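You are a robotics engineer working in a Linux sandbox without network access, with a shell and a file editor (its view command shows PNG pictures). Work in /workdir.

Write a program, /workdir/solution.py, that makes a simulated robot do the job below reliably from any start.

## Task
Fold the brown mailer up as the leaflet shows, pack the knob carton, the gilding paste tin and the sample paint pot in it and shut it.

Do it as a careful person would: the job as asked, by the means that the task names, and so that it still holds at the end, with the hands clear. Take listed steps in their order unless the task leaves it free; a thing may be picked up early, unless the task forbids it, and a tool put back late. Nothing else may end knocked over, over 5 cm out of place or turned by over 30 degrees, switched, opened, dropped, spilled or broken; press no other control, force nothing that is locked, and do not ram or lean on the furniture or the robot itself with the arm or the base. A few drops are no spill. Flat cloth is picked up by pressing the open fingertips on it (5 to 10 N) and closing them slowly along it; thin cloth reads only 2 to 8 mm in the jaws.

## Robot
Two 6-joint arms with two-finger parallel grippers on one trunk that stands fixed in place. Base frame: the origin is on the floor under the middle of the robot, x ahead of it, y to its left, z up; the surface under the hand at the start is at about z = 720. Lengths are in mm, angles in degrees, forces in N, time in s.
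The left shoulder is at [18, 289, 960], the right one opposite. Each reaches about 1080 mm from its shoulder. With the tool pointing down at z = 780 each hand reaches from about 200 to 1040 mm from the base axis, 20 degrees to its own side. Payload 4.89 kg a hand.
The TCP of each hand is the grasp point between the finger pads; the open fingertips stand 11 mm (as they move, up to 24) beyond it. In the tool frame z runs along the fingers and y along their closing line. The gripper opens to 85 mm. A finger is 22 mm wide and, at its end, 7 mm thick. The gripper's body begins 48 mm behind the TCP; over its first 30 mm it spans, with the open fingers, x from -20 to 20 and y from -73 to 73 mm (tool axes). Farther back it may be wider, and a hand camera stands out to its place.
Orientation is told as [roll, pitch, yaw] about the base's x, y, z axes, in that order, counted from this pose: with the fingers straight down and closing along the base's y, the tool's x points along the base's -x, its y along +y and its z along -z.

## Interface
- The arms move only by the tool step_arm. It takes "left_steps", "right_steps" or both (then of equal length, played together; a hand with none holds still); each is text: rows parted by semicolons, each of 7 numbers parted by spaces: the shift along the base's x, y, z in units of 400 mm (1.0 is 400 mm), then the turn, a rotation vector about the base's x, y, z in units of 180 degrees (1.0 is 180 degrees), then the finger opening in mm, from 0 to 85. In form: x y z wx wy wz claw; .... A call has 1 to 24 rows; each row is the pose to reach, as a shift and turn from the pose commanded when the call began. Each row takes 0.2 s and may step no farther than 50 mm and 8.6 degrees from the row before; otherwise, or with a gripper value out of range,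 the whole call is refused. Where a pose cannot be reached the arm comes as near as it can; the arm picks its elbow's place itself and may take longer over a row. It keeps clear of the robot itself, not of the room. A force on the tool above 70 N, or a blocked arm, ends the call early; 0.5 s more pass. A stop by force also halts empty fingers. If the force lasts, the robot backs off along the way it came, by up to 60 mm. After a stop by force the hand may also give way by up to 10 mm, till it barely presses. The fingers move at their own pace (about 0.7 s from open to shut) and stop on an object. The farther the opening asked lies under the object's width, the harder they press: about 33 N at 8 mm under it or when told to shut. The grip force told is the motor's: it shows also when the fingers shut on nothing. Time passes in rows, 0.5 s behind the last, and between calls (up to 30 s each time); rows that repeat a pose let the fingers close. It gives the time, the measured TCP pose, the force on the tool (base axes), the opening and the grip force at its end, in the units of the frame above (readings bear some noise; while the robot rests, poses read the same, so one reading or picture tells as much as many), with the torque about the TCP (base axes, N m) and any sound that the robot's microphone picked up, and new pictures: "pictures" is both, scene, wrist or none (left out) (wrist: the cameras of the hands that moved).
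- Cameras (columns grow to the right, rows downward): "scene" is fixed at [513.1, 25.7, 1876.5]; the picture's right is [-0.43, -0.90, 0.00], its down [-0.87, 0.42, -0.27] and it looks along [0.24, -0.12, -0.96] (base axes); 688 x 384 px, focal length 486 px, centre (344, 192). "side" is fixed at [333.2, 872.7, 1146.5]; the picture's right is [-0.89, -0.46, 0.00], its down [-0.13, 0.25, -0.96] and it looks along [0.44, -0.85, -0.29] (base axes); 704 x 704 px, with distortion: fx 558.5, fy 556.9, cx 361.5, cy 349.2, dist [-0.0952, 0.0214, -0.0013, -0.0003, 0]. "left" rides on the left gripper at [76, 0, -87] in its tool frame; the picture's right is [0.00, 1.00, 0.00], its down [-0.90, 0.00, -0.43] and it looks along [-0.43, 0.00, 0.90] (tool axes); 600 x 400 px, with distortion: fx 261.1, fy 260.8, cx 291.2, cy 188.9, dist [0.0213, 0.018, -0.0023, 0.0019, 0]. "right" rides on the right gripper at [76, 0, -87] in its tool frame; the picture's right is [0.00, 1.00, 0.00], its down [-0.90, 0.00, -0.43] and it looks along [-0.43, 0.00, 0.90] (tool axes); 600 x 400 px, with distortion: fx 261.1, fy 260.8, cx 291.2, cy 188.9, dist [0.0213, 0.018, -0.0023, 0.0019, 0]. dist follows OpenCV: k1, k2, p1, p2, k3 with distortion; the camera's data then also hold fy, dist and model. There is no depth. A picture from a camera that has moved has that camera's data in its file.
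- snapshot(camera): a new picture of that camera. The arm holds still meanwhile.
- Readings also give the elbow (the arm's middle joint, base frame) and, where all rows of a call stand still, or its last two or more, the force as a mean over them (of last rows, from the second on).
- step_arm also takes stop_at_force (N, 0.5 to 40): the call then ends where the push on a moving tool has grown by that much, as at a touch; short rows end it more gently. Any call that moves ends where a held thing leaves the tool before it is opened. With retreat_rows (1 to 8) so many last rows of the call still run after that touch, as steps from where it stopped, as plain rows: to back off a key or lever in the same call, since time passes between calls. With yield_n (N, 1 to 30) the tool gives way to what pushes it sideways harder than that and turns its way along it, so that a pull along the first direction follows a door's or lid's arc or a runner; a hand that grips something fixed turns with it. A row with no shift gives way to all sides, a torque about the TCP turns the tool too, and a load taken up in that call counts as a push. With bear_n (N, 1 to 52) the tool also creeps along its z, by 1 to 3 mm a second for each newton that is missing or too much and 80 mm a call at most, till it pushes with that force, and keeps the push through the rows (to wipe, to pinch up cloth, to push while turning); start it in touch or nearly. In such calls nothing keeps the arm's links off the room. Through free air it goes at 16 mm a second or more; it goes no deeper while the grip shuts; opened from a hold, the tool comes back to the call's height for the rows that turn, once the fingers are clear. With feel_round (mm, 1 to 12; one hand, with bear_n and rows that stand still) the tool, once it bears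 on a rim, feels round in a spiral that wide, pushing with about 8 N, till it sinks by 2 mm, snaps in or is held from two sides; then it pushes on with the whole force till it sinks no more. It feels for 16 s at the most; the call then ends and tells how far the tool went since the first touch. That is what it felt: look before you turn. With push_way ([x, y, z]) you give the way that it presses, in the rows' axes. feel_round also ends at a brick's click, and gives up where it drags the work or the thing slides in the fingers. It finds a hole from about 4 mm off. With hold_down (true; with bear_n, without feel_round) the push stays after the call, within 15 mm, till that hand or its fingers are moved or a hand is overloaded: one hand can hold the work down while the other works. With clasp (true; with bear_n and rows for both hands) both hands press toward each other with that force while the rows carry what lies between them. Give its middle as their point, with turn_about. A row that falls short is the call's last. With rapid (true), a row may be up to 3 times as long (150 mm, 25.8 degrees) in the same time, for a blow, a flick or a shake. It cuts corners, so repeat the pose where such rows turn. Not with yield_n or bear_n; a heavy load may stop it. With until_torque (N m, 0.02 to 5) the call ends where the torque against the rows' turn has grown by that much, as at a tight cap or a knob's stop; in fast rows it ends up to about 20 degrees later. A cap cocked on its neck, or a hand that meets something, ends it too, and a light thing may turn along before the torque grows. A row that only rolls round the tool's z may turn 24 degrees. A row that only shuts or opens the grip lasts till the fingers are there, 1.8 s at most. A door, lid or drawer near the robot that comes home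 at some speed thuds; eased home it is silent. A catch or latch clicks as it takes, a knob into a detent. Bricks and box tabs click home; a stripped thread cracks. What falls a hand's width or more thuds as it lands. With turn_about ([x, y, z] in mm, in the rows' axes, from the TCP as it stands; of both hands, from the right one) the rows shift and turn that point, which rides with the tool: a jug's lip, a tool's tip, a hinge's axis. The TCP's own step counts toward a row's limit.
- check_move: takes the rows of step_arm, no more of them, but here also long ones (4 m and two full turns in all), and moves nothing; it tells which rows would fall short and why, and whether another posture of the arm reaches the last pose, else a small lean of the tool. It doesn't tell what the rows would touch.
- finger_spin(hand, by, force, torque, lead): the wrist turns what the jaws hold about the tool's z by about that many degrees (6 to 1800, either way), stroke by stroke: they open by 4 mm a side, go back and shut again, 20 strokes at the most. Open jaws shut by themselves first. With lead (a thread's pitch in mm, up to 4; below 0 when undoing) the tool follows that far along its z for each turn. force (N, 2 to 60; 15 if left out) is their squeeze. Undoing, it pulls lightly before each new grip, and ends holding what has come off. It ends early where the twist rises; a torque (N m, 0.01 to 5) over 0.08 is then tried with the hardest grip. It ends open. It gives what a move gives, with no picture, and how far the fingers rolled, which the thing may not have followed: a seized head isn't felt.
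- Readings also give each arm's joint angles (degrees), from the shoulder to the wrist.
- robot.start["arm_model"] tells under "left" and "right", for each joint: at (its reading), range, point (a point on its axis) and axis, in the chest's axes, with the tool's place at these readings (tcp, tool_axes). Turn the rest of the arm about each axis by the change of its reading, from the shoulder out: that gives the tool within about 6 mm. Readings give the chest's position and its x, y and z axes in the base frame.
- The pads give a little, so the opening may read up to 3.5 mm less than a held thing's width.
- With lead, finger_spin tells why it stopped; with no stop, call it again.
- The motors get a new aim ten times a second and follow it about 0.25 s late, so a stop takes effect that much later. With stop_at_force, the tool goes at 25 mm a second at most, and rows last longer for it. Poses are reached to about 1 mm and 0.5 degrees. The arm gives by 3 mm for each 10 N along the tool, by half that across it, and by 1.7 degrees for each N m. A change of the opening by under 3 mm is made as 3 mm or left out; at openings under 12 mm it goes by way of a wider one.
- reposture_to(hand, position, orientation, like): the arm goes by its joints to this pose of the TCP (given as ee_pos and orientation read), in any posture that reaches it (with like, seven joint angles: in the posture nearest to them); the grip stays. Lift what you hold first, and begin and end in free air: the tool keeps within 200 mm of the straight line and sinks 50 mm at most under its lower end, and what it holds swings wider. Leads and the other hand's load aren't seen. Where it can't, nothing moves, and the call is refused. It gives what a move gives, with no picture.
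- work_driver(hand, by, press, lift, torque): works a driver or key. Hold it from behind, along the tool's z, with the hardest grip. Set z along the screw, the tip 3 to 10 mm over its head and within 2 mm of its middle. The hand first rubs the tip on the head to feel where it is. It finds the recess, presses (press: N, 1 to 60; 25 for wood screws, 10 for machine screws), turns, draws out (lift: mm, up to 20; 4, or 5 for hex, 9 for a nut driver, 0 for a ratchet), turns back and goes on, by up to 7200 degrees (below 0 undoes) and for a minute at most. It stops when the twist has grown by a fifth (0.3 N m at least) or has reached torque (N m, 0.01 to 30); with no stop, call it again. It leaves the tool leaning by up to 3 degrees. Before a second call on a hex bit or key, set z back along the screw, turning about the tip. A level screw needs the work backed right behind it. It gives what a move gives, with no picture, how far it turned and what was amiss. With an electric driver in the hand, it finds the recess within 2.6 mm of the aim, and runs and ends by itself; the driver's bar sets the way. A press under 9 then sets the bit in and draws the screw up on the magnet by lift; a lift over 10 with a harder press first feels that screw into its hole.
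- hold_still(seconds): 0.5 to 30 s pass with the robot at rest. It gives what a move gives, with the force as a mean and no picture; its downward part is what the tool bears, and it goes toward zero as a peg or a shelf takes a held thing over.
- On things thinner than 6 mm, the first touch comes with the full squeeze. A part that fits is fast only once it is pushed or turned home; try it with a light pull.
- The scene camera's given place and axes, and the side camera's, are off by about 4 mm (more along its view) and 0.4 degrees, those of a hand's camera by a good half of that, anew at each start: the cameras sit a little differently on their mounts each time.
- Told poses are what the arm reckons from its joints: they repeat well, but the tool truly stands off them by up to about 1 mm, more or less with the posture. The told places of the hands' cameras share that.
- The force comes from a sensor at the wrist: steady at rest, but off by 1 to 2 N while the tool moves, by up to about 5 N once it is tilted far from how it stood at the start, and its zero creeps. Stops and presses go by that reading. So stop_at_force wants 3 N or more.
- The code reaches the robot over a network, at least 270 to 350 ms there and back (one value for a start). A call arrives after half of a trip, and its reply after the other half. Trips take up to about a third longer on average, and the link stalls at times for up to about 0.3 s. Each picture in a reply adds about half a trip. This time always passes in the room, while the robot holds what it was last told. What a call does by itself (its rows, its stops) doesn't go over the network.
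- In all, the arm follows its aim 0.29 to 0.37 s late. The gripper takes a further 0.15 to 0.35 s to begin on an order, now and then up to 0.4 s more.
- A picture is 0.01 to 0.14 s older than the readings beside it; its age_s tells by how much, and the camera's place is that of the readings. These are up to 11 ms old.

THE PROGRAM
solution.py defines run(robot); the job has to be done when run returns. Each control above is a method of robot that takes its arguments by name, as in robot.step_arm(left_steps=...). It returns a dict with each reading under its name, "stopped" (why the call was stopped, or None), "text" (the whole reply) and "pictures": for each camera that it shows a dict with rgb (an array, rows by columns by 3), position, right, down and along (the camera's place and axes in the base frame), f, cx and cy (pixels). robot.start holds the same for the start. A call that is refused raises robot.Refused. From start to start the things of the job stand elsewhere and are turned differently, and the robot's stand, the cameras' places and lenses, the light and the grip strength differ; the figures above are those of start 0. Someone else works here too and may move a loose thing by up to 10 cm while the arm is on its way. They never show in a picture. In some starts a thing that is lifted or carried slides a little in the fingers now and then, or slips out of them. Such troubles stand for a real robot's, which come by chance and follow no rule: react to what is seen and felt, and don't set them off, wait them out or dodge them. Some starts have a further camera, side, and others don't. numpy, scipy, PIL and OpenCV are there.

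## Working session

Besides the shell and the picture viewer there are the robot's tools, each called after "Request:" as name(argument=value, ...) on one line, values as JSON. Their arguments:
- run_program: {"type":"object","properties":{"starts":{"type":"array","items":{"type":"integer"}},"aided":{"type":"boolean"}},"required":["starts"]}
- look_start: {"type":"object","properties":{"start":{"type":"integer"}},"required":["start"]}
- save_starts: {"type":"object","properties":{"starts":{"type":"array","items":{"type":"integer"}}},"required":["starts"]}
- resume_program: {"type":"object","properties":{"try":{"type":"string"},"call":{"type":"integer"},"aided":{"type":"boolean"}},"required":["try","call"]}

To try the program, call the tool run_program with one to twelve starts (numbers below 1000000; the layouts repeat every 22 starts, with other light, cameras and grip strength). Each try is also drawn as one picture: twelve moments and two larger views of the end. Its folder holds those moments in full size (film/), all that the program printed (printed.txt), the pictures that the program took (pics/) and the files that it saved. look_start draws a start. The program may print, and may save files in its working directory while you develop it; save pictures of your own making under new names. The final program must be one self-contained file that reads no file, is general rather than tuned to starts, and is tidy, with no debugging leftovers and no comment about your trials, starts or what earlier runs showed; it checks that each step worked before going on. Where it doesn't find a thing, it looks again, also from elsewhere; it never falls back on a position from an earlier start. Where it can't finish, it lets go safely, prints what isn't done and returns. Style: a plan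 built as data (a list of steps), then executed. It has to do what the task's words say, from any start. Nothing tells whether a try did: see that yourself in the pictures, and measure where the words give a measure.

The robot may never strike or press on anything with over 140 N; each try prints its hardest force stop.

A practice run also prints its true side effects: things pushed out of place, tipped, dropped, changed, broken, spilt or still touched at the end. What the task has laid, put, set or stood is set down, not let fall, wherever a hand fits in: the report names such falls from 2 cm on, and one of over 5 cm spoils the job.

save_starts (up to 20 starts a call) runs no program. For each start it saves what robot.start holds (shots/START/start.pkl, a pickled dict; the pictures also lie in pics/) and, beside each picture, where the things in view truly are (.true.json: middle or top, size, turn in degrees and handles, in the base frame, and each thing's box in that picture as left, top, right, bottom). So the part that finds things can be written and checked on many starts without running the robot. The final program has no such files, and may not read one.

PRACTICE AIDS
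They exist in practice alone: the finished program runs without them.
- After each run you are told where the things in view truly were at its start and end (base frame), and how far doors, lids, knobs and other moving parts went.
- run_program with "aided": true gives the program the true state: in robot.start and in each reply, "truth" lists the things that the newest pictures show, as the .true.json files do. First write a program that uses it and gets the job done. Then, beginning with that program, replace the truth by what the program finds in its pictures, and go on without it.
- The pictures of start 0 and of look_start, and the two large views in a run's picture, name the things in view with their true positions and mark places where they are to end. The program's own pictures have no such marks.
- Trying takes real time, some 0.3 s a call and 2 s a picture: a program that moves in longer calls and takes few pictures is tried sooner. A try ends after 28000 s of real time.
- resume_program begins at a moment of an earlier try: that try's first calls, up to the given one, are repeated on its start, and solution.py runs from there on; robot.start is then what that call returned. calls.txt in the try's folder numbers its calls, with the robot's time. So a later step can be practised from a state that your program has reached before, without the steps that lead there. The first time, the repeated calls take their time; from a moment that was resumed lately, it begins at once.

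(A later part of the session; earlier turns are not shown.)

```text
truly, at the start (base frame, mm): brown mailer middle [703.0, -149.0, 721.0], turned -129.0 degrees; knob carton middle [719.0, -485.0, 743.0], turned -90.0 degrees; brown mailer inside top [706.0, -152.0, 723.0], turned -129.0 degrees; gilding paste tin middle [804.0, -485.0, 739.0], turned -90.0 degrees; sample paint pot middle [889.0, -485.0, 745.0], turned -90.0 degrees; brown mailer front wall middle [637.0, -96.0, 721.0], turned to 0.0 degrees (shut 90.0, open 0.0); brown mailer left front ear middle [710.0, -7.0, 721.0], turned to -0.0 degrees (shut 90.0, open 0.0); brown mailer right front ear middle [565.0, -185.0, 721.0], turned to -0.0 degrees (shut 90.0, open 0.0); brown mailer left outer wall middle [780.0, -55.0, 721.0], turned to -0.0 degrees (shut 90.0, open 0.0); brown mailer left wall top middle [801.0, -29.0, 721.0], turned to 0.0 degrees (shut 90.0, open 0.0); brown mailer left inner wall middle [821.0, -5.0, 721.0], turned to 0.0 degrees (shut 90.0, open 0.0); brown mailer right outer wall middle [626.0, -244.0, 721.0], turned to -0.0 degrees (shut 90.0, open 0.0); brown mailer right wall top middle [605.0, -270.0, 721.0], turned to 0.0 degrees (shut 90.0, open 0.0); brown mailer back wall middle [769.0, -204.0, 721.0], turned to -0.0 degrees (shut 90.0, open 0.0); brown mailer right inner wall middle [585.0, -294.0, 721.0], turned to 0.0 degrees (shut 90.0, open 0.0); brown mailer left back ear middle [841.0, -114.0, 721.0], turned to 0.0 degrees (shut 90.0, open 0.0)
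truly, at the end (base frame, mm): brown mailer middle [564.0, -11.0, 721.0], turned -93.0 degrees; knob carton middle [559.0, 21.0, 737.0], turned -92.0 degrees; brown mailer inside top [568.0, -11.0, 723.0], turned -93.0 degrees; gilding paste tin middle [588.0, -40.0, 733.0], turned -92.0 degrees; sample paint pot middle [539.0, -41.0, 740.0], turned -92.0 degrees; brown mailer left wall top middle [569.0, 79.0, 780.0], turned to 87.1 degrees (shut 90.0, open 0.0); brown mailer right wall top middle [560.0, -101.0, 779.0], turned to 91.0 degrees (shut 90.0, open 0.0); brown mailer left outer wall middle [569.0, 82.0, 751.0], turned to 89.5 degrees (shut 90.0, open 0.0); brown mailer left front ear middle [537.0, 80.0, 749.0], turned to 89.5 degrees (shut 90.0, open 0.0); brown mailer right outer wall middle [560.0, -105.0, 751.0], turned to 89.5 degrees (shut 90.0, open 0.0); brown mailer right front ear middle [528.0, -100.0, 749.0], turned to 89.5 degrees (shut 90.0, open 0.0); brown mailer left inner wall middle [568.0, 75.0, 751.0], turned to 92.2 degrees (shut 90.0, open 0.0); brown mailer right inner wall middle [560.0, -97.0, 751.0], turned to 88.3 degrees (shut 90.0, open 0.0); brown mailer left lid wing middle [569.0, 66.0, 756.0], turned to 103.3 degrees (shut 90.0, open 0.0); brown mailer left back ear middle [600.0, 78.0, 749.0], turned to 89.5 degrees (shut 90.0, open 0.0); brown mailer right lid wing middle [561.0, -89.0, 756.0], turned to 101.9 degrees (shut 90.0, open 0.0)
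truly, parts that move: brown mailer front wall turns from 90 (shut) to 0 (open) degrees: 0 at the start, 0 to 132 on the way, 89.3 at the end; brown mailer left front ear turns from 90 (shut) to 0 (open) degrees: -0 at the start, -0 to 164.2 on the way, 89.5 at the end; brown mailer right front ear turns from 90 (shut) to 0 (open) degrees: -0 at the start, -0 to 165.5 on the way, 89.5 at the end; brown mailer left outer wall turns from 90 (shut) to 0 (open) degrees: -0 at the start, -0.1 to 93 on the way, 89.5 at the end; brown mailer left wall top turns from 90 (shut) to 0 (open) degrees: 0 at the start, -1.2 to 88.5 on the way, 87.1 at the end; brown mailer left inner wall turns from 90 (shut) to 0 (open) degrees: 0 at the start, 0 to 109.4 on the way, 92.2 at the end; brown mailer right outer wall turns from 90 (shut) to 0 (open) degrees: -0 at the start, -0 to 98 on the way, 89.5 at the end; brown mailer right wall top turns from 90 (shut) to 0 (open) degrees: 0 at the start, -3.5 to 92.5 on the way, 91 at the end
lay the blank square
fold the front wall up
start the back wall's crease
fold the back wall up
fold the right ears in
fold the left ears in
raise the right flap
raise the left flap
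roll the left wall in
roll the right wall in
pack the knob carton
pack the gilding paste tin
pack the sample paint pot
fold the lid's wings and tuck
shut the lid
The mailer is folded, packed and shut.

start 141: the program ran to its end; ended at 810 s after 301 calls; force stops 0; side effects: none; picture: runs/080_start141/film.png
truly, at the start (base frame, mm): brown mailer middle [771.0, -133.0, 721.0], turned 23.0 degrees; knob carton middle [795.0, -430.0, 743.0], turned 70.0 degrees; brown mailer inside top [770.0, -129.0, 723.0], turned 23.0 degrees; gilding paste tin middle [715.0, -401.0, 739.0], turned 70.0 degrees; sample paint pot middle [635.0, -373.0, 745.0], turned 70.0 degrees; brown mailer tuck flap middle [673.0, 97.0, 721.0], turned to -0.0 degrees (shut 90.0, open 0.0); brown mailer lid middle [704.0, 23.0, 721.0], turned to -0.0 degrees (shut 90.0, open 0.0); brown mailer left lid wing middle [609.0, -17.0, 721.0], turned to 0.0 degrees (shut 90.0, open 0.0); brown mailer right lid wing middle [799.0, 64.0, 721.0], turned to 0.0 degrees (shut 90.0, open 0.0); brown mailer back wall middle [737.0, -54.0, 721.0], turned to -0.0 degrees (shut 90.0, open 0.0); brown mailer left back ear middle [633.0, -101.0, 721.0], turned to 0.0 degrees (shut 90.0, open 0.0); brown mailer right back ear middle [844.0, -10.0, 721.0], turned to 0.0 degrees (shut 90.0, open 0.0); brown mailer left outer wall middle [659.0, -181.0, 721.0], turned to -0.0 degrees (shut 90.0, open 0.0); brown mailer left wall top middle [629.0, -194.0, 721.0], turned to 0.0 degrees (shut 90.0, open 0.0); brown mailer left inner wall middle [600.0, -206.0, 721.0], turned to 0.0 degrees (shut 90.0, open 0.0); order board middle [715.0, -401.0, 724.0], turned 70.0 degrees
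truly, at the end (base frame, mm): brown mailer middle [535.0, 6.0, 721.0], turned -92.0 degrees; knob carton middle [525.0, 39.0, 737.0], turned 89.0 degrees; brown mailer inside top [539.0, 6.0, 723.0], turned -92.0 degrees; gilding paste tin middle [558.0, -22.0, 733.0], turned 90.0 degrees; sample paint pot middle [510.0, -25.0, 740.0], turned 73.0 degrees; brown mailer left wall top middle [537.0, 96.0, 780.0], turned to 90.0 degrees (shut 90.0, open 0.0); brown mailer right wall top middle [532.0, -84.0, 779.0], turned to 91.1 degrees (shut 90.0, open 0.0); brown mailer left outer wall middle [537.0, 99.0, 751.0], turned to 89.5 degrees (shut 90.0, open 0.0); brown mailer left front ear middle [505.0, 97.0, 749.0], turned to 89.5 degrees (shut 90.0, open 0.0); brown mailer right outer wall middle [532.0, -88.0, 751.0], turned to 89.5 degrees (shut 90.0, open 0.0); brown mailer right front ear middle [500.0, -84.0, 749.0], turned to 89.5 degrees (shut 90.0, open 0.0); brown mailer left inner wall middle [537.0, 92.0, 751.0], turned to 89.3 degrees (shut 90.0, open 0.0); brown mailer right inner wall middle [532.0, -81.0, 751.0], turned to 88.2 degrees (shut 90.0, open 0.0); brown mailer left lid wing middle [537.0, 83.0, 756.0], turned to 103.2 degrees (shut 90.0, open 0.0); brown mailer left back ear middle [568.0, 95.0, 749.0], turned to 89.5 degrees (shut 90.0, open 0.0); brown mailer right lid wing middle [533.0, -72.0, 756.0], turned to 101.8 degrees (shut 90.0, open 0.0)
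truly, parts that move: brown mailer tuck flap turns from 90 (shut) to 0 (open) degrees: -0 at the start, -0 to 114.5 on the way, 88.1 at the end; brown mailer lid turns from 90 (shut) to 0 (open) degrees: -0 at the start, -2.9 to 91.5 on the way, 91.5 at the end; brown mailer left lid wing turns from 90 (shut) to 0 (open) degrees: 0 at the start, -2.9 to 172 on the way, 103.2 at the end; brown mailer right lid wing turns from 90 (shut) to 0 (open) degrees: 0 at the start, -0.9 to 172 on the way, 101.8 at the end; brown mailer back wall turns from 90 (shut) to 0 (open) degrees: -0 at the start, -0 to 92.4 on the way, 90.9 at the end; brown mailer left back ear turns from 90 (shut) to 0 (open) degrees: 0 at the start, -1.4 to 162.5 on the way, 89.5 at the end; brown mailer right back ear turns from 90 (shut) to 0 (open) degrees: 0 at the start, 0 to 162.9 on the way, 89.5 at the end; brown mailer left outer wall turns from 90 (shut) to 0 (open) degrees: -0 at the start, -0.1 to 92.7 on the way, 89.5 at the end
lay the blank square
fold the front wall up
start the back wall's crease
fold the back wall up
fold the right ears in
fold the left ears in
raise the right flap
raise the left flap
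roll the left wall in
roll the right wall in
pack the knob carton
pack the gilding paste tin
pack the sample paint pot
fold the lid's wings and tuck
shut the lid
The mailer is folded, packed and shut.

start 142: the program ran to its end; ended at 778 s after 299 calls; force stops 0; side effects: none; picture: runs/080_start142/film.png
truly, at the start (base frame, mm): brown mailer middle [795.0, -91.0, 721.0], turned 33.0 degrees; knob carton middle [672.0, -382.0, 743.0], turned -117.0 degrees; brown mailer inside top [793.0, -88.0, 723.0], turned 33.0 degrees; gilding paste tin middle [748.0, -421.0, 739.0], turned -117.0 degrees; sample paint pot middle [824.0, -459.0, 745.0], turned -117.0 degrees; brown mailer left lid wing middle [615.0, -5.0, 721.0], turned to 0.0 degrees (shut 90.0, open 0.0); brown mailer lid middle [702.0, 51.0, 721.0], turned to -0.0 degrees (shut 90.0, open 0.0); brown mailer tuck flap middle [659.0, 118.0, 721.0], turned to -0.0 degrees (shut 90.0, open 0.0); brown mailer left back ear middle [653.0, -83.0, 721.0], turned to 0.0 degrees (shut 90.0, open 0.0); brown mailer back wall middle [748.0, -20.0, 721.0], turned to -0.0 degrees (shut 90.0, open 0.0); brown mailer left outer wall middle [692.0, -158.0, 721.0], turned to -0.0 degrees (shut 90.0, open 0.0); brown mailer right lid wing middle [789.0, 108.0, 721.0], turned to 0.0 degrees (shut 90.0, open 0.0); brown mailer left wall top middle [665.0, -176.0, 721.0], turned to 0.0 degrees (shut 90.0, open 0.0); brown mailer left inner wall middle [638.0, -193.0, 721.0], turned to 0.0 degrees (shut 90.0, open 0.0); brown mailer right back ear middle [845.0, 42.0, 721.0], turned to 0.0 degrees (shut 90.0, open 0.0); brown mailer left front ear middle [744.0, -225.0, 721.0], turned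 to -0.0 degrees (shut 90.0, open 0.0)
truly, at the end (base frame, mm): brown mailer middle [549.0, -3.0, 721.0], turned -87.0 degrees; knob carton middle [538.0, 28.0, 737.0], turned -86.0 degrees; brown mailer inside top [553.0, -3.0, 723.0], turned -87.0 degrees; gilding paste tin middle [573.0, -29.0, 733.0], turned -87.0 degrees; sample paint pot middle [524.0, -35.0, 740.0], turned -116.0 degrees; brown mailer left wall top middle [544.0, 87.0, 779.0], turned to 92.8 degrees (shut 90.0, open 0.0); brown mailer right wall top middle [554.0, -93.0, 779.0], turned to 92.7 degrees (shut 90.0, open 0.0); brown mailer left outer wall middle [543.0, 90.0, 751.0], turned to 89.5 degrees (shut 90.0, open 0.0); brown mailer left front ear middle [512.0, 85.0, 749.0], turned to 89.5 degrees (shut 90.0, open 0.0); brown mailer right outer wall middle [554.0, -96.0, 751.0], turned to 89.5 degrees (shut 90.0, open 0.0); brown mailer right front ear middle [522.0, -95.0, 749.0], turned to 89.5 degrees (shut 90.0, open 0.0); brown mailer left inner wall middle [544.0, 83.0, 751.0], turned to 86.5 degrees (shut 90.0, open 0.0); brown mailer right inner wall middle [554.0, -89.0, 751.0], turned to 86.6 degrees (shut 90.0, open 0.0); brown mailer left lid wing middle [545.0, 74.0, 756.0], turned to 103.3 degrees (shut 90.0, open 0.0); brown mailer left back ear middle [575.0, 89.0, 749.0], turned to 89.5 degrees (shut 90.0, open 0.0); brown mailer right lid wing middle [554.0, -81.0, 756.0], turned to 101.7 degrees (shut 90.0, open 0.0)
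truly, parts that move: brown mailer left lid wing turns from 90 (shut) to 0 (open) degrees: 0 at the start, -2.7 to 172 on the way, 103.3 at the end; brown mailer lid turns from 90 (shut) to 0 (open) degrees: -0 at the start, -3.1 to 91.5 on the way, 91.5 at the end; brown mailer tuck flap turns from 90 (shut) to 0 (open) degrees: -0 at the start, -0 to 114.5 on the way, 88.1 at the end; brown mailer left back ear turns from 90 (shut) to 0 (open) degrees: 0 at the start, -1.4 to 162.2 on the way, 89.5 at the end; brown mailer back wall turns from 90 (shut) to 0 (open) degrees: -0 at the start, -0 to 92.4 on the way, 90.9 at the end; brown mailer left outer wall turns from 90 (shut) to 0 (open) degrees: -0 at the start, -0.1 to 92 on the way, 89.5 at the end; brown mailer right lid wing turns from 90 (shut) to 0 (open) degrees: 0 at the start, 0 to 172 on the way, 101.7 at the end; brown mailer left wall top turns from 90 (shut) to 0 (open) degrees: 0 at the start, -0.6 to 94.1 on the way, 92.8 at the end
lay the blank square
fold the front wall up
start the back wall's crease
fold the back wall up
fold the right ears in
fold the left ears in
raise the right flap
raise the left flap
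roll the left wall in
roll the right wall in
pack the knob carton
pack the gilding paste tin
pack the sample paint pot
fold the lid's wings and tuck
shut the lid
The mailer is folded, packed and shut.

start 143: the program ran to its end; ended at 827 s after 309 calls; force stops 0; side effects: none; picture: runs/080_start143/film.png
truly, at the start (base frame, mm): brown mailer middle [791.0, -100.0, 721.0], turned 37.0 degrees; knob carton middle [647.0, -441.0, 743.0], turned -100.0 degrees; brown mailer inside top [788.0, -97.0, 723.0], turned 37.0 degrees; gilding paste tin middle [731.0, -455.0, 739.0], turned -100.0 degrees; sample paint pot middle [815.0, -469.0, 745.0], turned -100.0 degrees; brown mailer left lid wing middle [606.0, -24.0, 721.0], turned to 0.0 degrees (shut 90.0, open 0.0); brown mailer tuck flap middle [642.0, 101.0, 721.0], turned to -0.0 degrees (shut 90.0, open 0.0); brown mailer lid middle [690.0, 36.0, 721.0], turned to -0.0 degrees (shut 90.0, open 0.0); brown mailer left back ear middle [648.0, -101.0, 721.0], turned to 0.0 degrees (shut 90.0, open 0.0); brown mailer back wall middle [740.0, -31.0, 721.0], turned to -0.0 degrees (shut 90.0, open 0.0); brown mailer right lid wing middle [772.0, 99.0, 721.0], turned to 0.0 degrees (shut 90.0, open 0.0); brown mailer left outer wall middle [692.0, -173.0, 721.0], turned to -0.0 degrees (shut 90.0, open 0.0); brown mailer left wall top middle [666.0, -192.0, 721.0], turned to 0.0 degrees (shut 90.0, open 0.0); brown mailer left inner wall middle [641.0, -211.0, 721.0], turned to 0.0 degrees (shut 90.0, open 0.0); brown mailer right back ear middle [833.0, 36.0, 721.0], turned to 0.0 degrees (shut 90.0, open 0.0); order board middle [731.0, -455.0, 724.0], turned -100.0 degrees
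truly, at the end (base frame, mm): brown mailer middle [542.0, -3.0, 721.0], turned -92.0 degrees; knob carton middle [534.0, 28.0, 737.0], turned -92.0 degrees; brown mailer inside top [546.0, -3.0, 723.0], turned -92.0 degrees; gilding paste tin middle [566.0, -32.0, 733.0], turned -91.0 degrees; sample paint pot middle [518.0, -35.0, 740.0], turned -101.0 degrees; brown mailer left wall top middle [545.0, 87.0, 779.0], turned to 90.9 degrees (shut 90.0, open 0.0); brown mailer right wall top middle [539.0, -93.0, 779.0], turned to 92.1 degrees (shut 90.0, open 0.0); brown mailer left outer wall middle [545.0, 90.0, 751.0], turned to 89.5 degrees (shut 90.0, open 0.0); brown mailer left front ear middle [513.0, 88.0, 749.0], turned to 89.5 degrees (shut 90.0, open 0.0); brown mailer right outer wall middle [539.0, -97.0, 751.0], turned to 89.5 degrees (shut 90.0, open 0.0); brown mailer left inner wall middle [545.0, 83.0, 751.0], turned to 88.4 degrees (shut 90.0, open 0.0); brown mailer right front ear middle [507.0, -92.0, 749.0], turned to 89.5 degrees (shut 90.0, open 0.0); brown mailer left lid wing middle [545.0, 74.0, 756.0], turned to 103.2 degrees (shut 90.0, open 0.0); brown mailer left back ear middle [576.0, 86.0, 749.0], turned to 89.5 degrees (shut 90.0, open 0.0); brown mailer right inner wall middle [539.0, -89.0, 751.0], turned to 87.2 degrees (shut 90.0, open 0.0); brown mailer right lid wing middle [540.0, -83.0, 756.0], turned to 96.3 degrees (shut 90.0, open 0.0)
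truly, parts that move: brown mailer left lid wing turns from 90 (shut) to 0 (open) degrees: 0 at the start, -5.7 to 172 on the way, 103.2 at the end; brown mailer tuck flap turns from 90 (shut) to 0 (open) degrees: -0 at the start, -0 to 114.1 on the way, 88.1 at the end; brown mailer lid turns from 90 (shut) to 0 (open) degrees: -0 at the start, -2.1 to 91.5 on the way, 91.5 at the end; brown mailer left back ear turns from 90 (shut) to 0 (open) degrees: 0 at the start, -1.2 to 162.8 on the way, 89.5 at the end; brown mailer back wall turns from 90 (shut) to 0 (open) degrees: -0 at the start, -0 to 92.4 on the way, 91 at the end; brown mailer right lid wing turns from 90 (shut) to 0 (open) degrees: 0 at the start, -0.2 to 172 on the way, 96.3 at the end; brown mailer left outer wall turns from 90 (shut) to 0 (open) degrees: -0 at the start, -0.1 to 94.4 on the way, 89.5 at the end; brown mailer left wall top turns from 90 (shut) to 0 (open) degrees: 0 at the start, -1.8 to 92.4 on the way, 90.9 at the end
lay the blank square
fold the front wall up
start the back wall's crease
fold the back wall up
fold the right ears in
fold the left ears in
raise the right flap
raise the left flap
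roll the left wall in
roll the right wall in
pack the knob carton
pack the gilding paste tin
pack the sample paint pot
fold the lid's wings and tuck
shut the lid
The mailer is folded, packed and shut.

start 144: the program ran to its end; ended at 784 s after 285 calls; force stops 0; side effects: none; picture: runs/080_start144/film.png
truly, at the start (base frame, mm): brown mailer middle [672.0, -137.0, 722.0], turned -103.0 degrees; knob carton middle [791.0, -446.0, 743.0], turned 95.0 degrees; brown mailer inside top [675.0, -138.0, 723.0], turned -103.0 degrees; gilding paste tin middle [706.0, -453.0, 739.0], turned 95.0 degrees; sample paint pot middle [621.0, -461.0, 745.0], turned 95.0 degrees; brown mailer left front ear middle [616.0, -5.0, 722.0], turned to -0.0 degrees (shut 90.0, open 0.0); order board middle [706.0, -453.0, 724.0], turned 95.0 degrees; brown mailer front wall middle [589.0, -117.0, 722.0], turned to 0.0 degrees (shut 90.0, open 0.0); brown mailer left outer wall middle [700.0, -17.0, 722.0], turned to -0.0 degrees (shut 90.0, open 0.0); brown mailer right inner wall middle [629.0, -318.0, 722.0], turned to -0.0 degrees (shut 90.0, open 0.0); brown mailer left wall top middle [707.0, 14.0, 722.0], turned to -0.0 degrees (shut 90.0, open 0.0); brown mailer left inner wall middle [715.0, 45.0, 722.0], turned to -0.0 degrees (shut 90.0, open 0.0); brown mailer right wall top middle [636.0, -287.0, 722.0], turned to -0.0 degrees (shut 90.0, open 0.0); brown mailer right front ear middle [563.0, -229.0, 722.0], turned to -0.0 degrees (shut 90.0, open 0.0); brown mailer right outer wall middle [643.0, -256.0, 722.0], turned to -0.0 degrees (shut 90.0, open 0.0); brown mailer left back ear middle [780.0, -44.0, 722.0], turned to -0.0 degrees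 (shut 90.0, open 0.0)
truly, at the end (base frame, mm): brown mailer middle [548.0, -6.0, 721.0], turned -89.0 degrees; knob carton middle [538.0, 25.0, 737.0], turned 92.0 degrees; brown mailer inside top [552.0, -6.0, 723.0], turned -89.0 degrees; gilding paste tin middle [573.0, -34.0, 733.0], turned 92.0 degrees; sample paint pot middle [525.0, -39.0, 740.0], turned 95.0 degrees; brown mailer left wall top middle [546.0, 84.0, 779.0], turned to 93.4 degrees (shut 90.0, open 0.0); brown mailer right wall top middle [549.0, -97.0, 779.0], turned to 92.1 degrees (shut 90.0, open 0.0); brown mailer left outer wall middle [546.0, 87.0, 751.0], turned to 89.5 degrees (shut 90.0, open 0.0); brown mailer left front ear middle [514.0, 83.0, 749.0], turned to 89.5 degrees (shut 90.0, open 0.0); brown mailer right outer wall middle [549.0, -100.0, 751.0], turned to 89.5 degrees (shut 90.0, open 0.0); brown mailer right front ear middle [517.0, -97.0, 749.0], turned to 89.5 degrees (shut 90.0, open 0.0); brown mailer left inner wall middle [546.0, 80.0, 751.0], turned to 85.9 degrees (shut 90.0, open 0.0); brown mailer left lid wing middle [547.0, 71.0, 756.0], turned to 103.3 degrees (shut 90.0, open 0.0); brown mailer right inner wall middle [549.0, -93.0, 751.0], turned to 87.2 degrees (shut 90.0, open 0.0); brown mailer left back ear middle [577.0, 84.0, 749.0], turned to 89.5 degrees (shut 90.0, open 0.0); brown mailer right lid wing middle [550.0, -84.0, 756.0], turned to 101.7 degrees (shut 90.0, open 0.0)
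truly, parts that move: brown mailer left front ear turns from 90 (shut) to 0 (open) degrees: -0 at the start, -0 to 163.1 on the way, 89.5 at the end; brown mailer front wall turns from 90 (shut) to 0 (open) degrees: 0 at the start, 0 to 132.7 on the way, 89.3 at the end; brown mailer left outer wall turns from 90 (shut) to 0 (open) degrees: -0 at the start, -0.1 to 92.4 on the way, 89.5 at the end; brown mailer right inner wall turns from 90 (shut) to 0 (open) degrees: -0 at the start, -0 to 108 on the way, 87.2 at the end; brown mailer left wall top turns from 90 (shut) to 0 (open) degrees: -0 at the start, -1.1 to 94.7 on the way, 93.4 at the end; brown mailer left inner wall turns from 90 (shut) to 0 (open) degrees: -0 at the start, -0 to 102 on the way, 85.9 at the end; brown mailer right wall top turns from 90 (shut) to 0 (open) degrees: -0 at the start, -2 to 94 on the way, 92.1 at the end; brown mailer right front ear turns from 90 (shut) to 0 (open) degrees: -0 at the start, -0 to 164.8 on the way, 89.5 at the end
lay the blank square
fold the front wall up
start the back wall's crease
fold the back wall up
fold the right ears in
fold the left ears in
raise the right flap
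raise the left flap
roll the left wall in
roll the right wall in
pack the knob carton
pack the gilding paste tin
pack the sample paint pot
fold the lid's wings and tuck
shut the lid
The mailer is folded, packed and shut.
```

View /workdir/runs/080_start136/film.png

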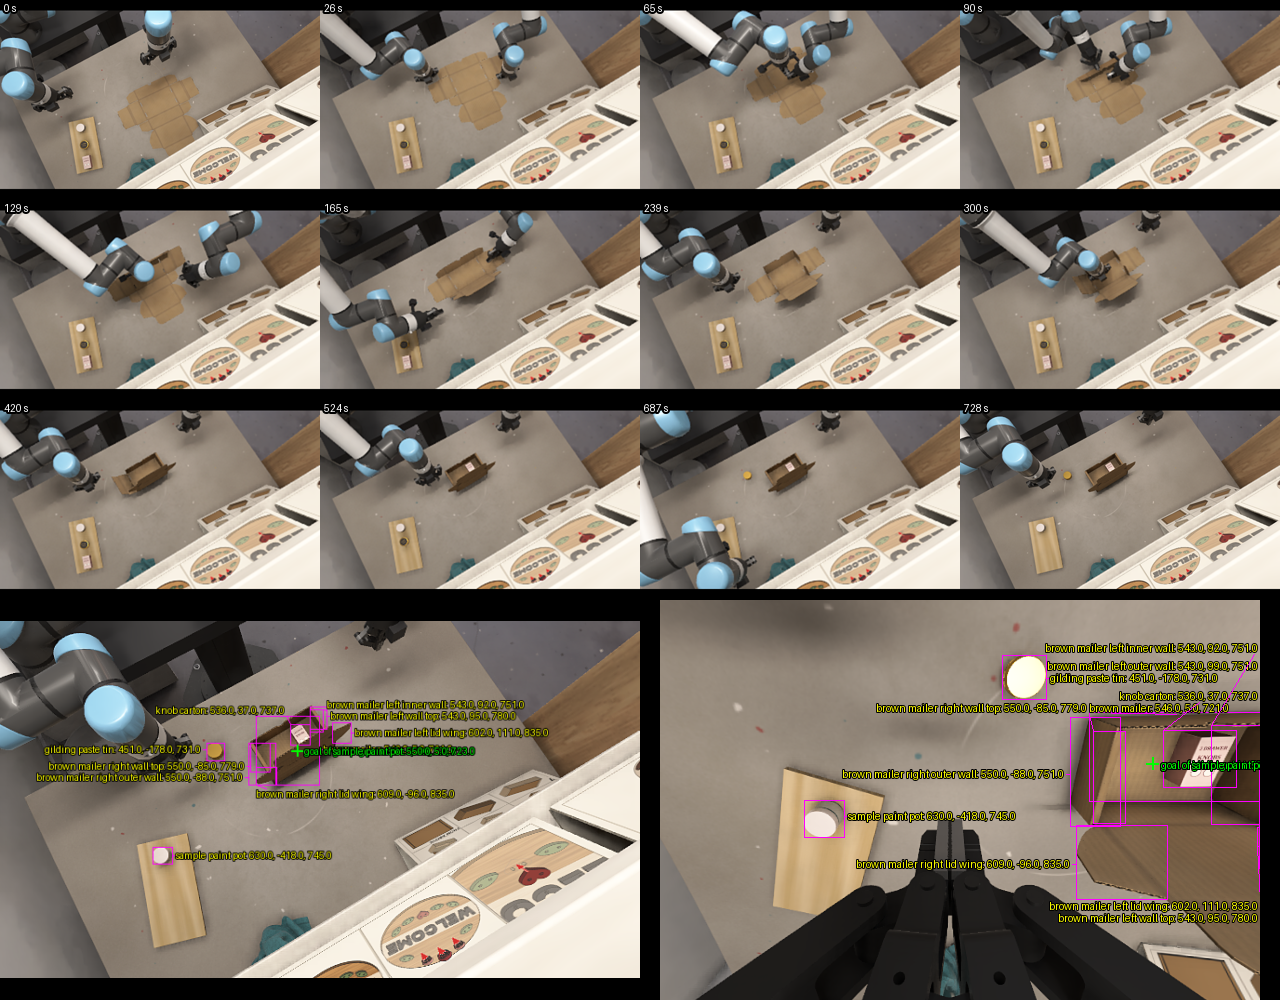

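View /workdir/runs/080_start143/film.png

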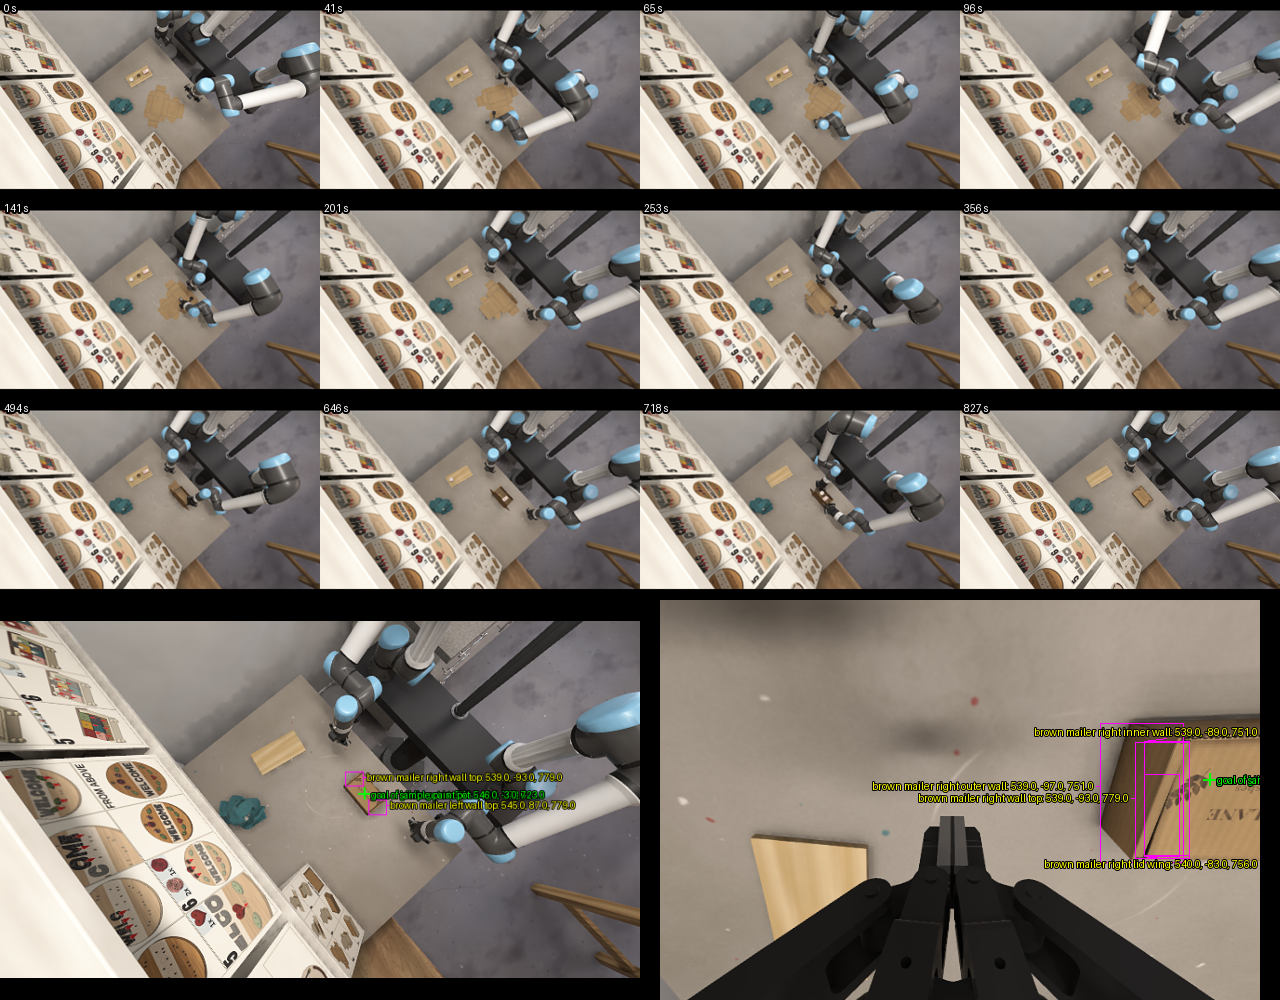

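```bash
cd /workdir && cp -r src tmp/src_080 && cp solution.py tmp/solution_080.py && cat src/g_pack.py && ls runs/080_start136 runs/080_start136/pics | tail -50
```

```text
# ---------------------------------------------------------------- packing

# The grip is how far above its bottom the fingertips hold a good. The wrist leans away from the
# standing lid, the more so the nearer the good's spot in the tray lies to it.
Good = namedtuple("Good", "name top width grip spot lean")
GOODS = [Good("knob carton", Top(34, 60, 28, False), 34, 11, (-33, -8), 10),
         Good("gilding paste tin", Top(35, None, 20, True), 43, 6.5, (26, 25), 22),
         Good("sample paint pot", Top(40, None, 33, False), 40, 15, (30, -22), 6)]
BOARD = 9.0  # thickness of the board that the goods wait on
VANTAGES = [(470, 230, 390), (270, 170, 360), (480, 20, 330), (330, 320, 330), (150, -60, 340)]
GATE = (165, -25)  # beside the tray, where a good is lifted over the wall
SEEN = 0.93


def look_past_mailer(job, position):
    view = job.view_from(Pose(position, upright(), 0))
    view.clear &= view.silhouette(job.mailer) == 0
    return view


def measure_good(job, good, place):
    """See a good from close above; a second, slanting view gets round a gloss on its top."""
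    height = 170 if abs(job.mailer.local(place)[0]) > 160 else 260
    for offset in (45, -10):
        view = look_past_mailer(job, STATION.local(place) + (0, offset, height))
        middle = find_top(view, good.top, BOARD, place, 110, 2).place
        around = view.project(middle + 36 * np.array([heading(a) for a in range(0, 360, 10)]))
        floor = BOARD if np.median(view.sample(view.card, around)) > 0 else 0
        sighting = find_top(view, good.top, floor, middle, 10, 1)
        if sighting.score >= SEEN:
            break
    return sighting


def find_good(job, good):
    """Search for a good from afar, then measure it. Also gives the places of its neighbours."""
    job.arms.frame = STATION
    for vantage in VANTAGES:
        view = look_past_mailer(job, vantage)
        rough = {other: find_top(view, other.top, BOARD, STATION.point(*vantage[:2]), 290, 2)
                 for other in GOODS[GOODS.index(good):]}
        if rough[good].score < SEEN:
            continue
        close = measure_good(job, good, rough.pop(good).place)
        if close.score >= SEEN:
            return close, [other.place for other in rough.values() if other.score >= SEEN]
    raise Setback(f"the {good.name} is not to be seen")


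def holding(good, place, camera=-90, opening=None):
    """The pose in which the hand holds a good whose bottom is at the place."""
    return aim(place + good.grip * UP, tilted(camera, good.lean, camera), opening,
               (0, 0, reach(good.width)))


def set_down(arms, side, depth, opening):
    """Lower what the hand holds until it stands, and let go of it."""
    arms.move({side: [shifted(arms.pose(side), -depth * UP)]}, 3, True, stop_at_force=3)
    arms.grip(side, min(opening, 85))


def pack(job, good):
    arms = job.arms
    sighting, neighbours = find_good(job, good)
    arms.frame = job.mailer
    place, gate = job.mailer.local(sighting.place), np.array([*GATE, 0.0])
    neighbours = sorted((job.mailer.local(other) - place for other in neighbours), key=np.linalg.norm)
    camera = -90
    if good.top.length:
        camera = sighting.azimuth - job.mailer.yaw
    elif neighbours:
        camera = np.degrees(np.arctan2(neighbours[0][1], neighbours[0][0]))
    camera = wrap(camera + 70, 180) - 70

    arms.travel({RIGHT: [holding(good, place + 80 * UP, camera, good.width + 20),
                         holding(good, place + 40 * UP, camera)]})
    require(not arms.move({RIGHT: [holding(good, place, camera)]}, 5, stop_at_force=4),
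            f"the fingers met something on their way round the {good.name}")
    require(-2.5 < arms.grip(RIGHT, good.width - 4) - good.width < 4,
            f"the {good.name} is not between the fingers")

    way = np.linspace(0, gate - place, 50)[:, :2]
    crowded = any(np.linalg.norm(way - other[:2], axis=1).min() < 75 for other in neighbours)
    height = UP * (47 if crowded else 20)
    spot = np.array([*good.spot, CARD])
    over_wall = [holding(good, gate + 82 * UP), holding(good, spot + 79 * UP)]
    arms.move({RIGHT: [holding(good, place * (1, 1, 0) + height, camera), STAY,
                       holding(good, gate + height), STAY, over_wall[0], STAY, STAY,
                       over_wall[1], STAY]}, 25, True)
    require(arms.width(RIGHT) > good.width - 2.5, f"the {good.name} is no longer in the hand")
    if arms.move({RIGHT: [holding(good, spot + 17 * UP)]}, 5, True, stop_at_force=4):
        arms.move({RIGHT: [over_wall[1], STAY, STAY, over_wall[0], STAY,
                           holding(good, gate + (40, 0, 20))]}, 25, True)
        raise Setback(f"there is no room for the {good.name}")
    set_down(arms, RIGHT, 23, good.width + 6)
    arms.travel({RIGHT: [shifted(arms.pose(RIGHT), 80 * UP), STAY, over_wall[0]]}, 25)


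def check_packed(job, good):
    for first in range(len(FROM_ABOVE)):
        view = job.look(lookouts=FROM_ABOVE[first:])
        sighting = find_top(view, good.top, CARD, job.mailer.origin, 80, 1)
        u, v, _ = job.mailer.local(sighting.place)
        if sighting.score >= SEEN and abs(u) < 70 and abs(v) < 42:
            return
    raise Setback(f"the {good.name} is not in the tray")
278_right.json
278_right.png
282_right.json
282_right.png
284_right.json
284_right.png
286_right.json
286_right.png
288_right.json
288_right.png
290_right.json
290_right.png
297_right.json
297_right.png
302_right.json
302_right.png
306_right.json
306_right.png
309_right.json
309_right.png
311_right.json
311_right.png
313_right.json
313_right.png
315_right.json
315_right.png
317_right.json
317_right.png
325_right.json
325_right.png
329_right.json
329_right.png
333_right.json
333_right.png
336_right.json
336_right.png
338_right.json
338_right.png
340_right.json
340_right.png
343_right.json
343_right.png
345_right.json
345_right.png
352_right.json
352_right.png
356_right.json
356_right.png
360_right.json
360_right.png
```

```bash
cd /workdir && cat src/b_vision.py
```

```text
# ---------------------------------------------------------------- seeing the mailer

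CARD_WARMTH = 0.33  # log(red / blue) of the card, over that of the grey table
BENCH = ((400, 900), (-650, 420))  # the part of the table that is searched, in x and y


def finger_mask(opening):
    """The part of a hand camera's picture that the fingers take up."""
    right = [(36 + 1.25 * opening, 198), (58 + 1.6 * opening, 248), (320, 362 - 0.5 * opening),
             (320, 420)]
    return np.int32(symmetric(right)) + (292, 0)


class View:
    """One picture, freed of distortion, with its colours judged against the table's."""

    def __init__(self, picture, opening=None):
        self.lens = np.array([[picture["f"], 0, picture["cx"]],
                              [0, picture.get("fy", picture["f"]), picture["cy"]], [0, 0, 1]])
        self.told_position = np.array(picture["position"], float)
        self.told_axes = np.array([picture[key] for key in ("right", "down", "along")], float)
        self.remount(np.zeros(6))
        distortion = np.array(picture.get("dist", [0] * 5), float)
        rgb = np.asarray(picture["rgb"], np.float32)
        self.rgb = cv2.undistort(rgb, self.lens, distortion)
        clear = cv2.undistort(np.ones(rgb.shape[:2], np.float32), self.lens, distortion)
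        if opening is not None:
            cv2.fillPoly(clear, [finger_mask(opening)], 0)
        self.clear = clear > 0.99
        self.colour = np.log(cv2.GaussianBlur(self.rgb, (0, 0), 0.8) + 4)
        self.colour -= self.table_colour()
        warmth = self.colour[..., 0] - self.colour[..., 2]
        greyish = (warmth > -0.2) & (self.colour.mean(axis=2) > np.log(0.38))
        card = np.clip((warmth - 0.55 * CARD_WARMTH) / 0.1, -1, 1)
        self.card = (card * self.clear * ((card > 0) | greyish)).astype(np.float32)
        self.cloth = (self.clear & (warmth < -0.35)).astype(np.float32)

    def remount(self, error):
        """Correct the camera's told place by a shift and a turn in its own axes."""
        self.position = self.told_position + error[:3] @ self.told_axes
        self.axes = cv2.Rodrigues(np.radians(error[3:]))[0] @ self.told_axes

    def project(self, points):
        seen = (points - self.position) @ self.axes.T @ self.lens.T
        return seen[..., :2] / np.maximum(seen[..., 2:], 1.0)

    def cast(self, points, z):
        """Where the lines of sight through the points meet the level z."""
        rays = points - self.position
        return self.position + rays * (z - self.position[2]) / np.minimum(rays[:, 2:], -20)

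    @staticmethod
    def sample(image, pixels):
        """The image between its pixels; zero outside it."""
        where = [pixels[..., 1], pixels[..., 0]]
        if image.ndim == 2:
            return map_coordinates(image, where, order=1, output=np.float32)
        return np.stack([map_coordinates(image[..., k], where, order=1) for k in range(3)], -1)

    def table_colour(self):
        """The log colour of the table: the least warm of the large, lit areas on the bench."""
        pixels = self.project(grid(*BENCH, 6, TABLE)).reshape(-1, 2)
        colours = self.sample(self.colour, pixels[self.sample(self.clear, pixels) > 0.99])
        require(len(colours) > 100, "the table is not in view")
        light = colours.mean(axis=1)
        colours = colours[light > np.percentile(light, 80) - 0.45]
        warmth = colours[:, 0] - colours[:, 2]
        levels = np.arange(-0.4, 1.2, 0.01)
        votes = (np.abs(warmth - levels[:, None]) < 0.03).sum(axis=1)
        level = levels[np.argmax(votes > 0.45 * votes.max())]
        return np.median(colours[np.abs(warmth - level - 0.03) < 0.06], axis=0)

    def silhouette(self, mailer):
        mask = np.zeros(self.card.shape, np.uint8)
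        for corners in mailer.faces():
            pixels = np.clip(self.project(corners), -5000, 5000)
            cv2.fillConvexPoly(mask, cv2.convexHull(np.int32(pixels * 16)), 1, shift=4)
        return mask

    def agreement(self, mailer):
        """Card-coloured pixels that the mailer would cover, less table-coloured ones."""
        return cv2.mean(self.card * self.silhouette(mailer))[0] * self.card.size

    def outline(self, mailer):
        """The rim points in the picture, moved out by the card's thickness, and their normals."""
        points, outward, normal = mailer.rims()
        pixels = self.project(points)
        across = (self.project(points + np.cross(normal, outward)) - pixels)[:, ::-1] * (1, -1)
        across /= np.linalg.norm(across, axis=1, keepdims=True) + 1e-9
        across *= np.sign(((self.project(points + outward) - pixels) * across).sum(1))[:, None]
        thickness = np.abs(((self.project(points + normal * CARD / 2) - pixels) * across).sum(1))
        return pixels + across * thickness[:, None], across

    def edges(self, mailer, span):
        """Search across the mailer's expected silhouette for the step from card to table.

        Gives the rim points that found one, where, their normals, and how many were tried.
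        """
        pixels, across = self.outline(mailer)
        mask = self.silhouette(mailer)
        tried = np.ones(len(pixels), bool)
        for distance in (2.5, 6):
            tried &= self.sample(mask, pixels + across * distance) < 0.3
        for distance in (-4, 4):
            tried &= np.abs(self.sample(self.card, pixels + across * distance)) > 0.05
        index = np.flatnonzero(tried)
        pixels, across = pixels[index, None], across[index, None]
        offsets = np.arange(-span - 3, span + 3.1, 0.5)
        profile = self.sample(self.card, pixels + across * offsets[:, None])
        profile = uniform_filter1d(profile, 5, axis=1)
        step = np.minimum(profile[:, :-12], 1) - profile[:, 12:]
        sharp = profile[:, 4:-8] - profile[:, 8:-4]
        best = np.argmax(step + 0.5 * sharp - 0.3 * np.abs(offsets[6:-6]) / span, axis=1)
        pixels = pixels + across * offsets[6:-6][best][:, None, None]
        colours = self.sample(self.rgb, pixels + across * np.arange(-4, 4.1, 0.5)[:, None])
        inside, outside = colours[:, :2].mean(1), colours[:, -2:].mean(1)
        share = np.einsum("nkc,nc->nk", colours - outside[:, None], inside - outside)
        share = np.clip(share / (((inside - outside) ** 2).sum(1)[:, None] + 1), 0, 1)
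        found = pixels[:, 0] + across[:, 0] * (share[:, 2:-2].sum(1) * 0.5 - 3.25)[:, None]
        good = step[np.arange(len(best)), best] > 1.3
        return index[good], found[good], across[good, 0], len(index)


def grid(xs, ys, pitch, z):
    x, y = np.meshgrid(np.arange(*xs, pitch), np.arange(*ys, pitch), indexing="ij")
    return np.dstack([x, y, np.full(x.shape, z)])


def search_place(views, mailer, spins, pitch=4):
    """The place and turn in which the mailer best covers what is card-coloured."""
    places = grid((150, 1250), (-800, 700), pitch, TABLE + CARD)
    seen = np.array([view.sample(view.card, view.project(places)) for view in views])
    evidence = (seen.sum(0) / np.maximum((seen != 0).sum(0), 1)).astype(np.float32)
    half, best = 300 // pitch, (-np.inf, None)
    for spin in spins:
        shape = np.zeros((2 * half + 1,) * 2, np.float32)
        for corners in mailer.changed(spin=spin).faces():
            corners = views[0].cast(corners, TABLE + CARD) - mailer.origin
            outline = np.int32((corners[:, 1::-1] / pitch + half) * 16)
            cv2.fillConvexPoly(shape, cv2.convexHull(outline), 1, shift=4)
        template = 2 * shape - cv2.dilate(shape, np.ones((13, 13), np.uint8))
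        scores = cv2.matchTemplate(evidence, template, cv2.TM_CCORR)
        row, column = np.unravel_index(scores.argmax(), scores.shape)
        if scores.max() > best[0]:
            shift = places[row + half, column + half] - mailer.origin
            best = (scores.max(), mailer.changed(shift[:2], spin))
    return best[1]


def search_folds(view, mailer, names):
    """Try each doubtful crease at all angles and keep the one that explains the picture."""
    for name in [*names] * 2:
        trials = [mailer] + [mailer.changed(folds={name: angle}) for angle in range(0, 101, 5)]
        mailer = max(trials, key=lambda trial: view.agreement(trial) + 60 * (trial is mailer))
    return mailer


def fit_mailer(views, mailer, loose=(), mount=None, spans=(14, 8, 4, 2, 2)):
    """Fit the mailer's place and its loose creases to the edges in the views.

    With a mount error given, that is fitted as well. Gives the mailer, the mount error and the
    share of the expected silhouette that was found where the fit puts it.
    """
    def trial(x):
        for view in views if mount is not None else ():
            view.remount(x[-6:])
        return mailer.changed(x[:2], x[2], {name: mailer.folds[name] + change
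                                            for name, change in zip(loose, x[3:])})

    def misses(x):
        moved = trial(x)
        return np.concatenate([((view.outline(moved)[0][index] - found) * across).sum(1)
                               for view, (index, found, across, _) in zip(views, edges)])

    spread = [30, 30, 10] + [4] * len(loose) + ([] if mount is None else [1] * 3 + [0.1] * 3)
    stiffness = 1 / np.array(spread, float) ** 2
    x = np.r_[np.zeros(3 + len(loose)), [] if mount is None else mount]
    for span in spans:
        edges = [view.edges(trial(x), span) for view in views]
        miss = misses(x)
        slopes = np.column_stack([(misses(x + 0.05 * e) - miss) / 0.05 for e in np.eye(len(x))])
        change = np.zeros(len(x))
        for _ in range(6):
            weighted = slopes.T / (1 + ((miss + slopes @ change) / (0.3 * span)) ** 2)
            change = -np.linalg.solve(weighted @ slopes + np.diag(stiffness),
                                      weighted @ miss + stiffness * x)
        x = x + change
    share = (np.abs(misses(x)) < 1.6).sum() / max(sum(edge[3] for edge in edges), 40)
    return trial(x), x[-6:], share


# ---------------------------------------------------------------- seeing the goods

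Top = namedtuple("Top", "width length height dark")  # a round top has no length
Sighting = namedtuple("Sighting", "score place azimuth")


def top_outline(top):
    if top.length is None:
        return [top.width / 2 * heading(azimuth)[:2] for azimuth in range(0, 360, 6)]
    return symmetric([(top.length / 2, -top.width / 2), (top.length / 2, top.width / 2)])


def find_top(view, top, floor, middle, radius, pitch):
    """The best match near middle for a good's top: by its outline, and a little by its tone."""
    half = int(40 / pitch)
    places = grid(*[(c - radius - 40, c + radius + 40) for c in middle[:2]], pitch,
                  TABLE + floor + top.height)
    pixels = view.project(places)
    colour = view.sample(view.colour, pixels)
    dx, dy = np.gradient(cv2.GaussianBlur(colour, (0, 0), 0.8), axis=(0, 1))
    strength = (dx * dx + dy * dy).sum(2) + 0.05 ** 2
    clear = cv2.erode(view.sample(view.clear, pixels), np.ones((5, 5))) > 0.99
    tone = np.clip((colour[..., 2] - np.log(0.55)) / 0.2, -1, 1) * (-1 if top.dark else 1)
    features = np.dstack([(dx * dx - dy * dy).sum(2) / strength, 2 * (dx * dy).sum(2) / strength,
                          tone, np.sqrt(strength)]) * clear[..., None]
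    points, normals = rim_points(top_outline(top), pitch)
    best = None
    for azimuth in np.arange(0, 180, 2 * pitch) if top.length else [0]:
        axes = turn(UP, azimuth)[:2, :2]
        nx, ny = (normals @ axes.T).T
        template = np.zeros((2 * half + 1, 2 * half + 1, 4), np.float32)
        for channel, scale, weight in ((0, 1, nx * nx - ny * ny), (1, 1, 2 * nx * ny),
                                       (2, 0.8, 0.15), (3, 1, 0.3)):
            cells = np.rint(scale * points @ axes.T / pitch + half).astype(int)
            np.add.at(template, (*cells.T, channel), weight / len(points))
        scores = cv2.matchTemplate(features.astype(np.float32), template, cv2.TM_CCORR)
        row, column = np.unravel_index(scores.argmax(), scores.shape)
        if best is None or scores.max() > best.score:
            best = Sighting(scores.max(), places[row + half, column + half] - top.height * UP, azimuth)
    return best
```

```bash
cd /workdir && sed -n 195,232p runs/080_start136/calls.txt | cut -c1-220; grep -l "slipped" runs/*/printed.txt
```

```text
195 496.3 s snapshot
196 498.8 s step_arm
197 501.4 s step_arm
198 503.2 s step_arm
199 509.0 s step_arm
200 512.0 s step_arm
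201 515.6 s step_arm
202 517.9 s step_arm
203 520.0 s step_arm
204 523.6 s step_arm
205 526.3 s step_arm
206 528.8 s step_arm
207 529.1 s snapshot
208 531.7 s step_arm
209 535.2 s step_arm
210 535.5 s snapshot
211 537.9 s step_arm
212 538.2 s snapshot
213 540.9 s step_arm
214 541.2 s snapshot
215 543.5 s step_arm
216 546.1 s step_arm
217 547.9 s step_arm
218 553.2 s step_arm
219 554.7 s step_arm
220 556.0 s step_arm
221 558.0 s step_arm
222 559.9 s step_arm
223 562.7 s step_arm
224 565.2 s step_arm
225 565.5 s snapshot
226 568.2 s step_arm
227 569.7 s step_arm
228 571.9 s step_arm
229 572.3 s snapshot
230 574.6 s step_arm
231 576.2 s step_arm
232 579.0 s step_arm
runs/052_start0/printed.txt
runs/052_start14/printed.txt
runs/052_start3/printed.txt
runs/052_start7/printed.txt
runs/053_start3/printed.txt
runs/053_start5/printed.txt
runs/058_start101/printed.txt
runs/058_start112/printed.txt
runs/058_start113/printed.txt
runs/058_start117/printed.txt
runs/061_start114/printed.txt
runs/063_start115/printed.txt
runs/063_start117/printed.txt
runs/069_start124/printed.txt
runs/069_start130/printed.txt
runs/080_start136/printed.txt
```

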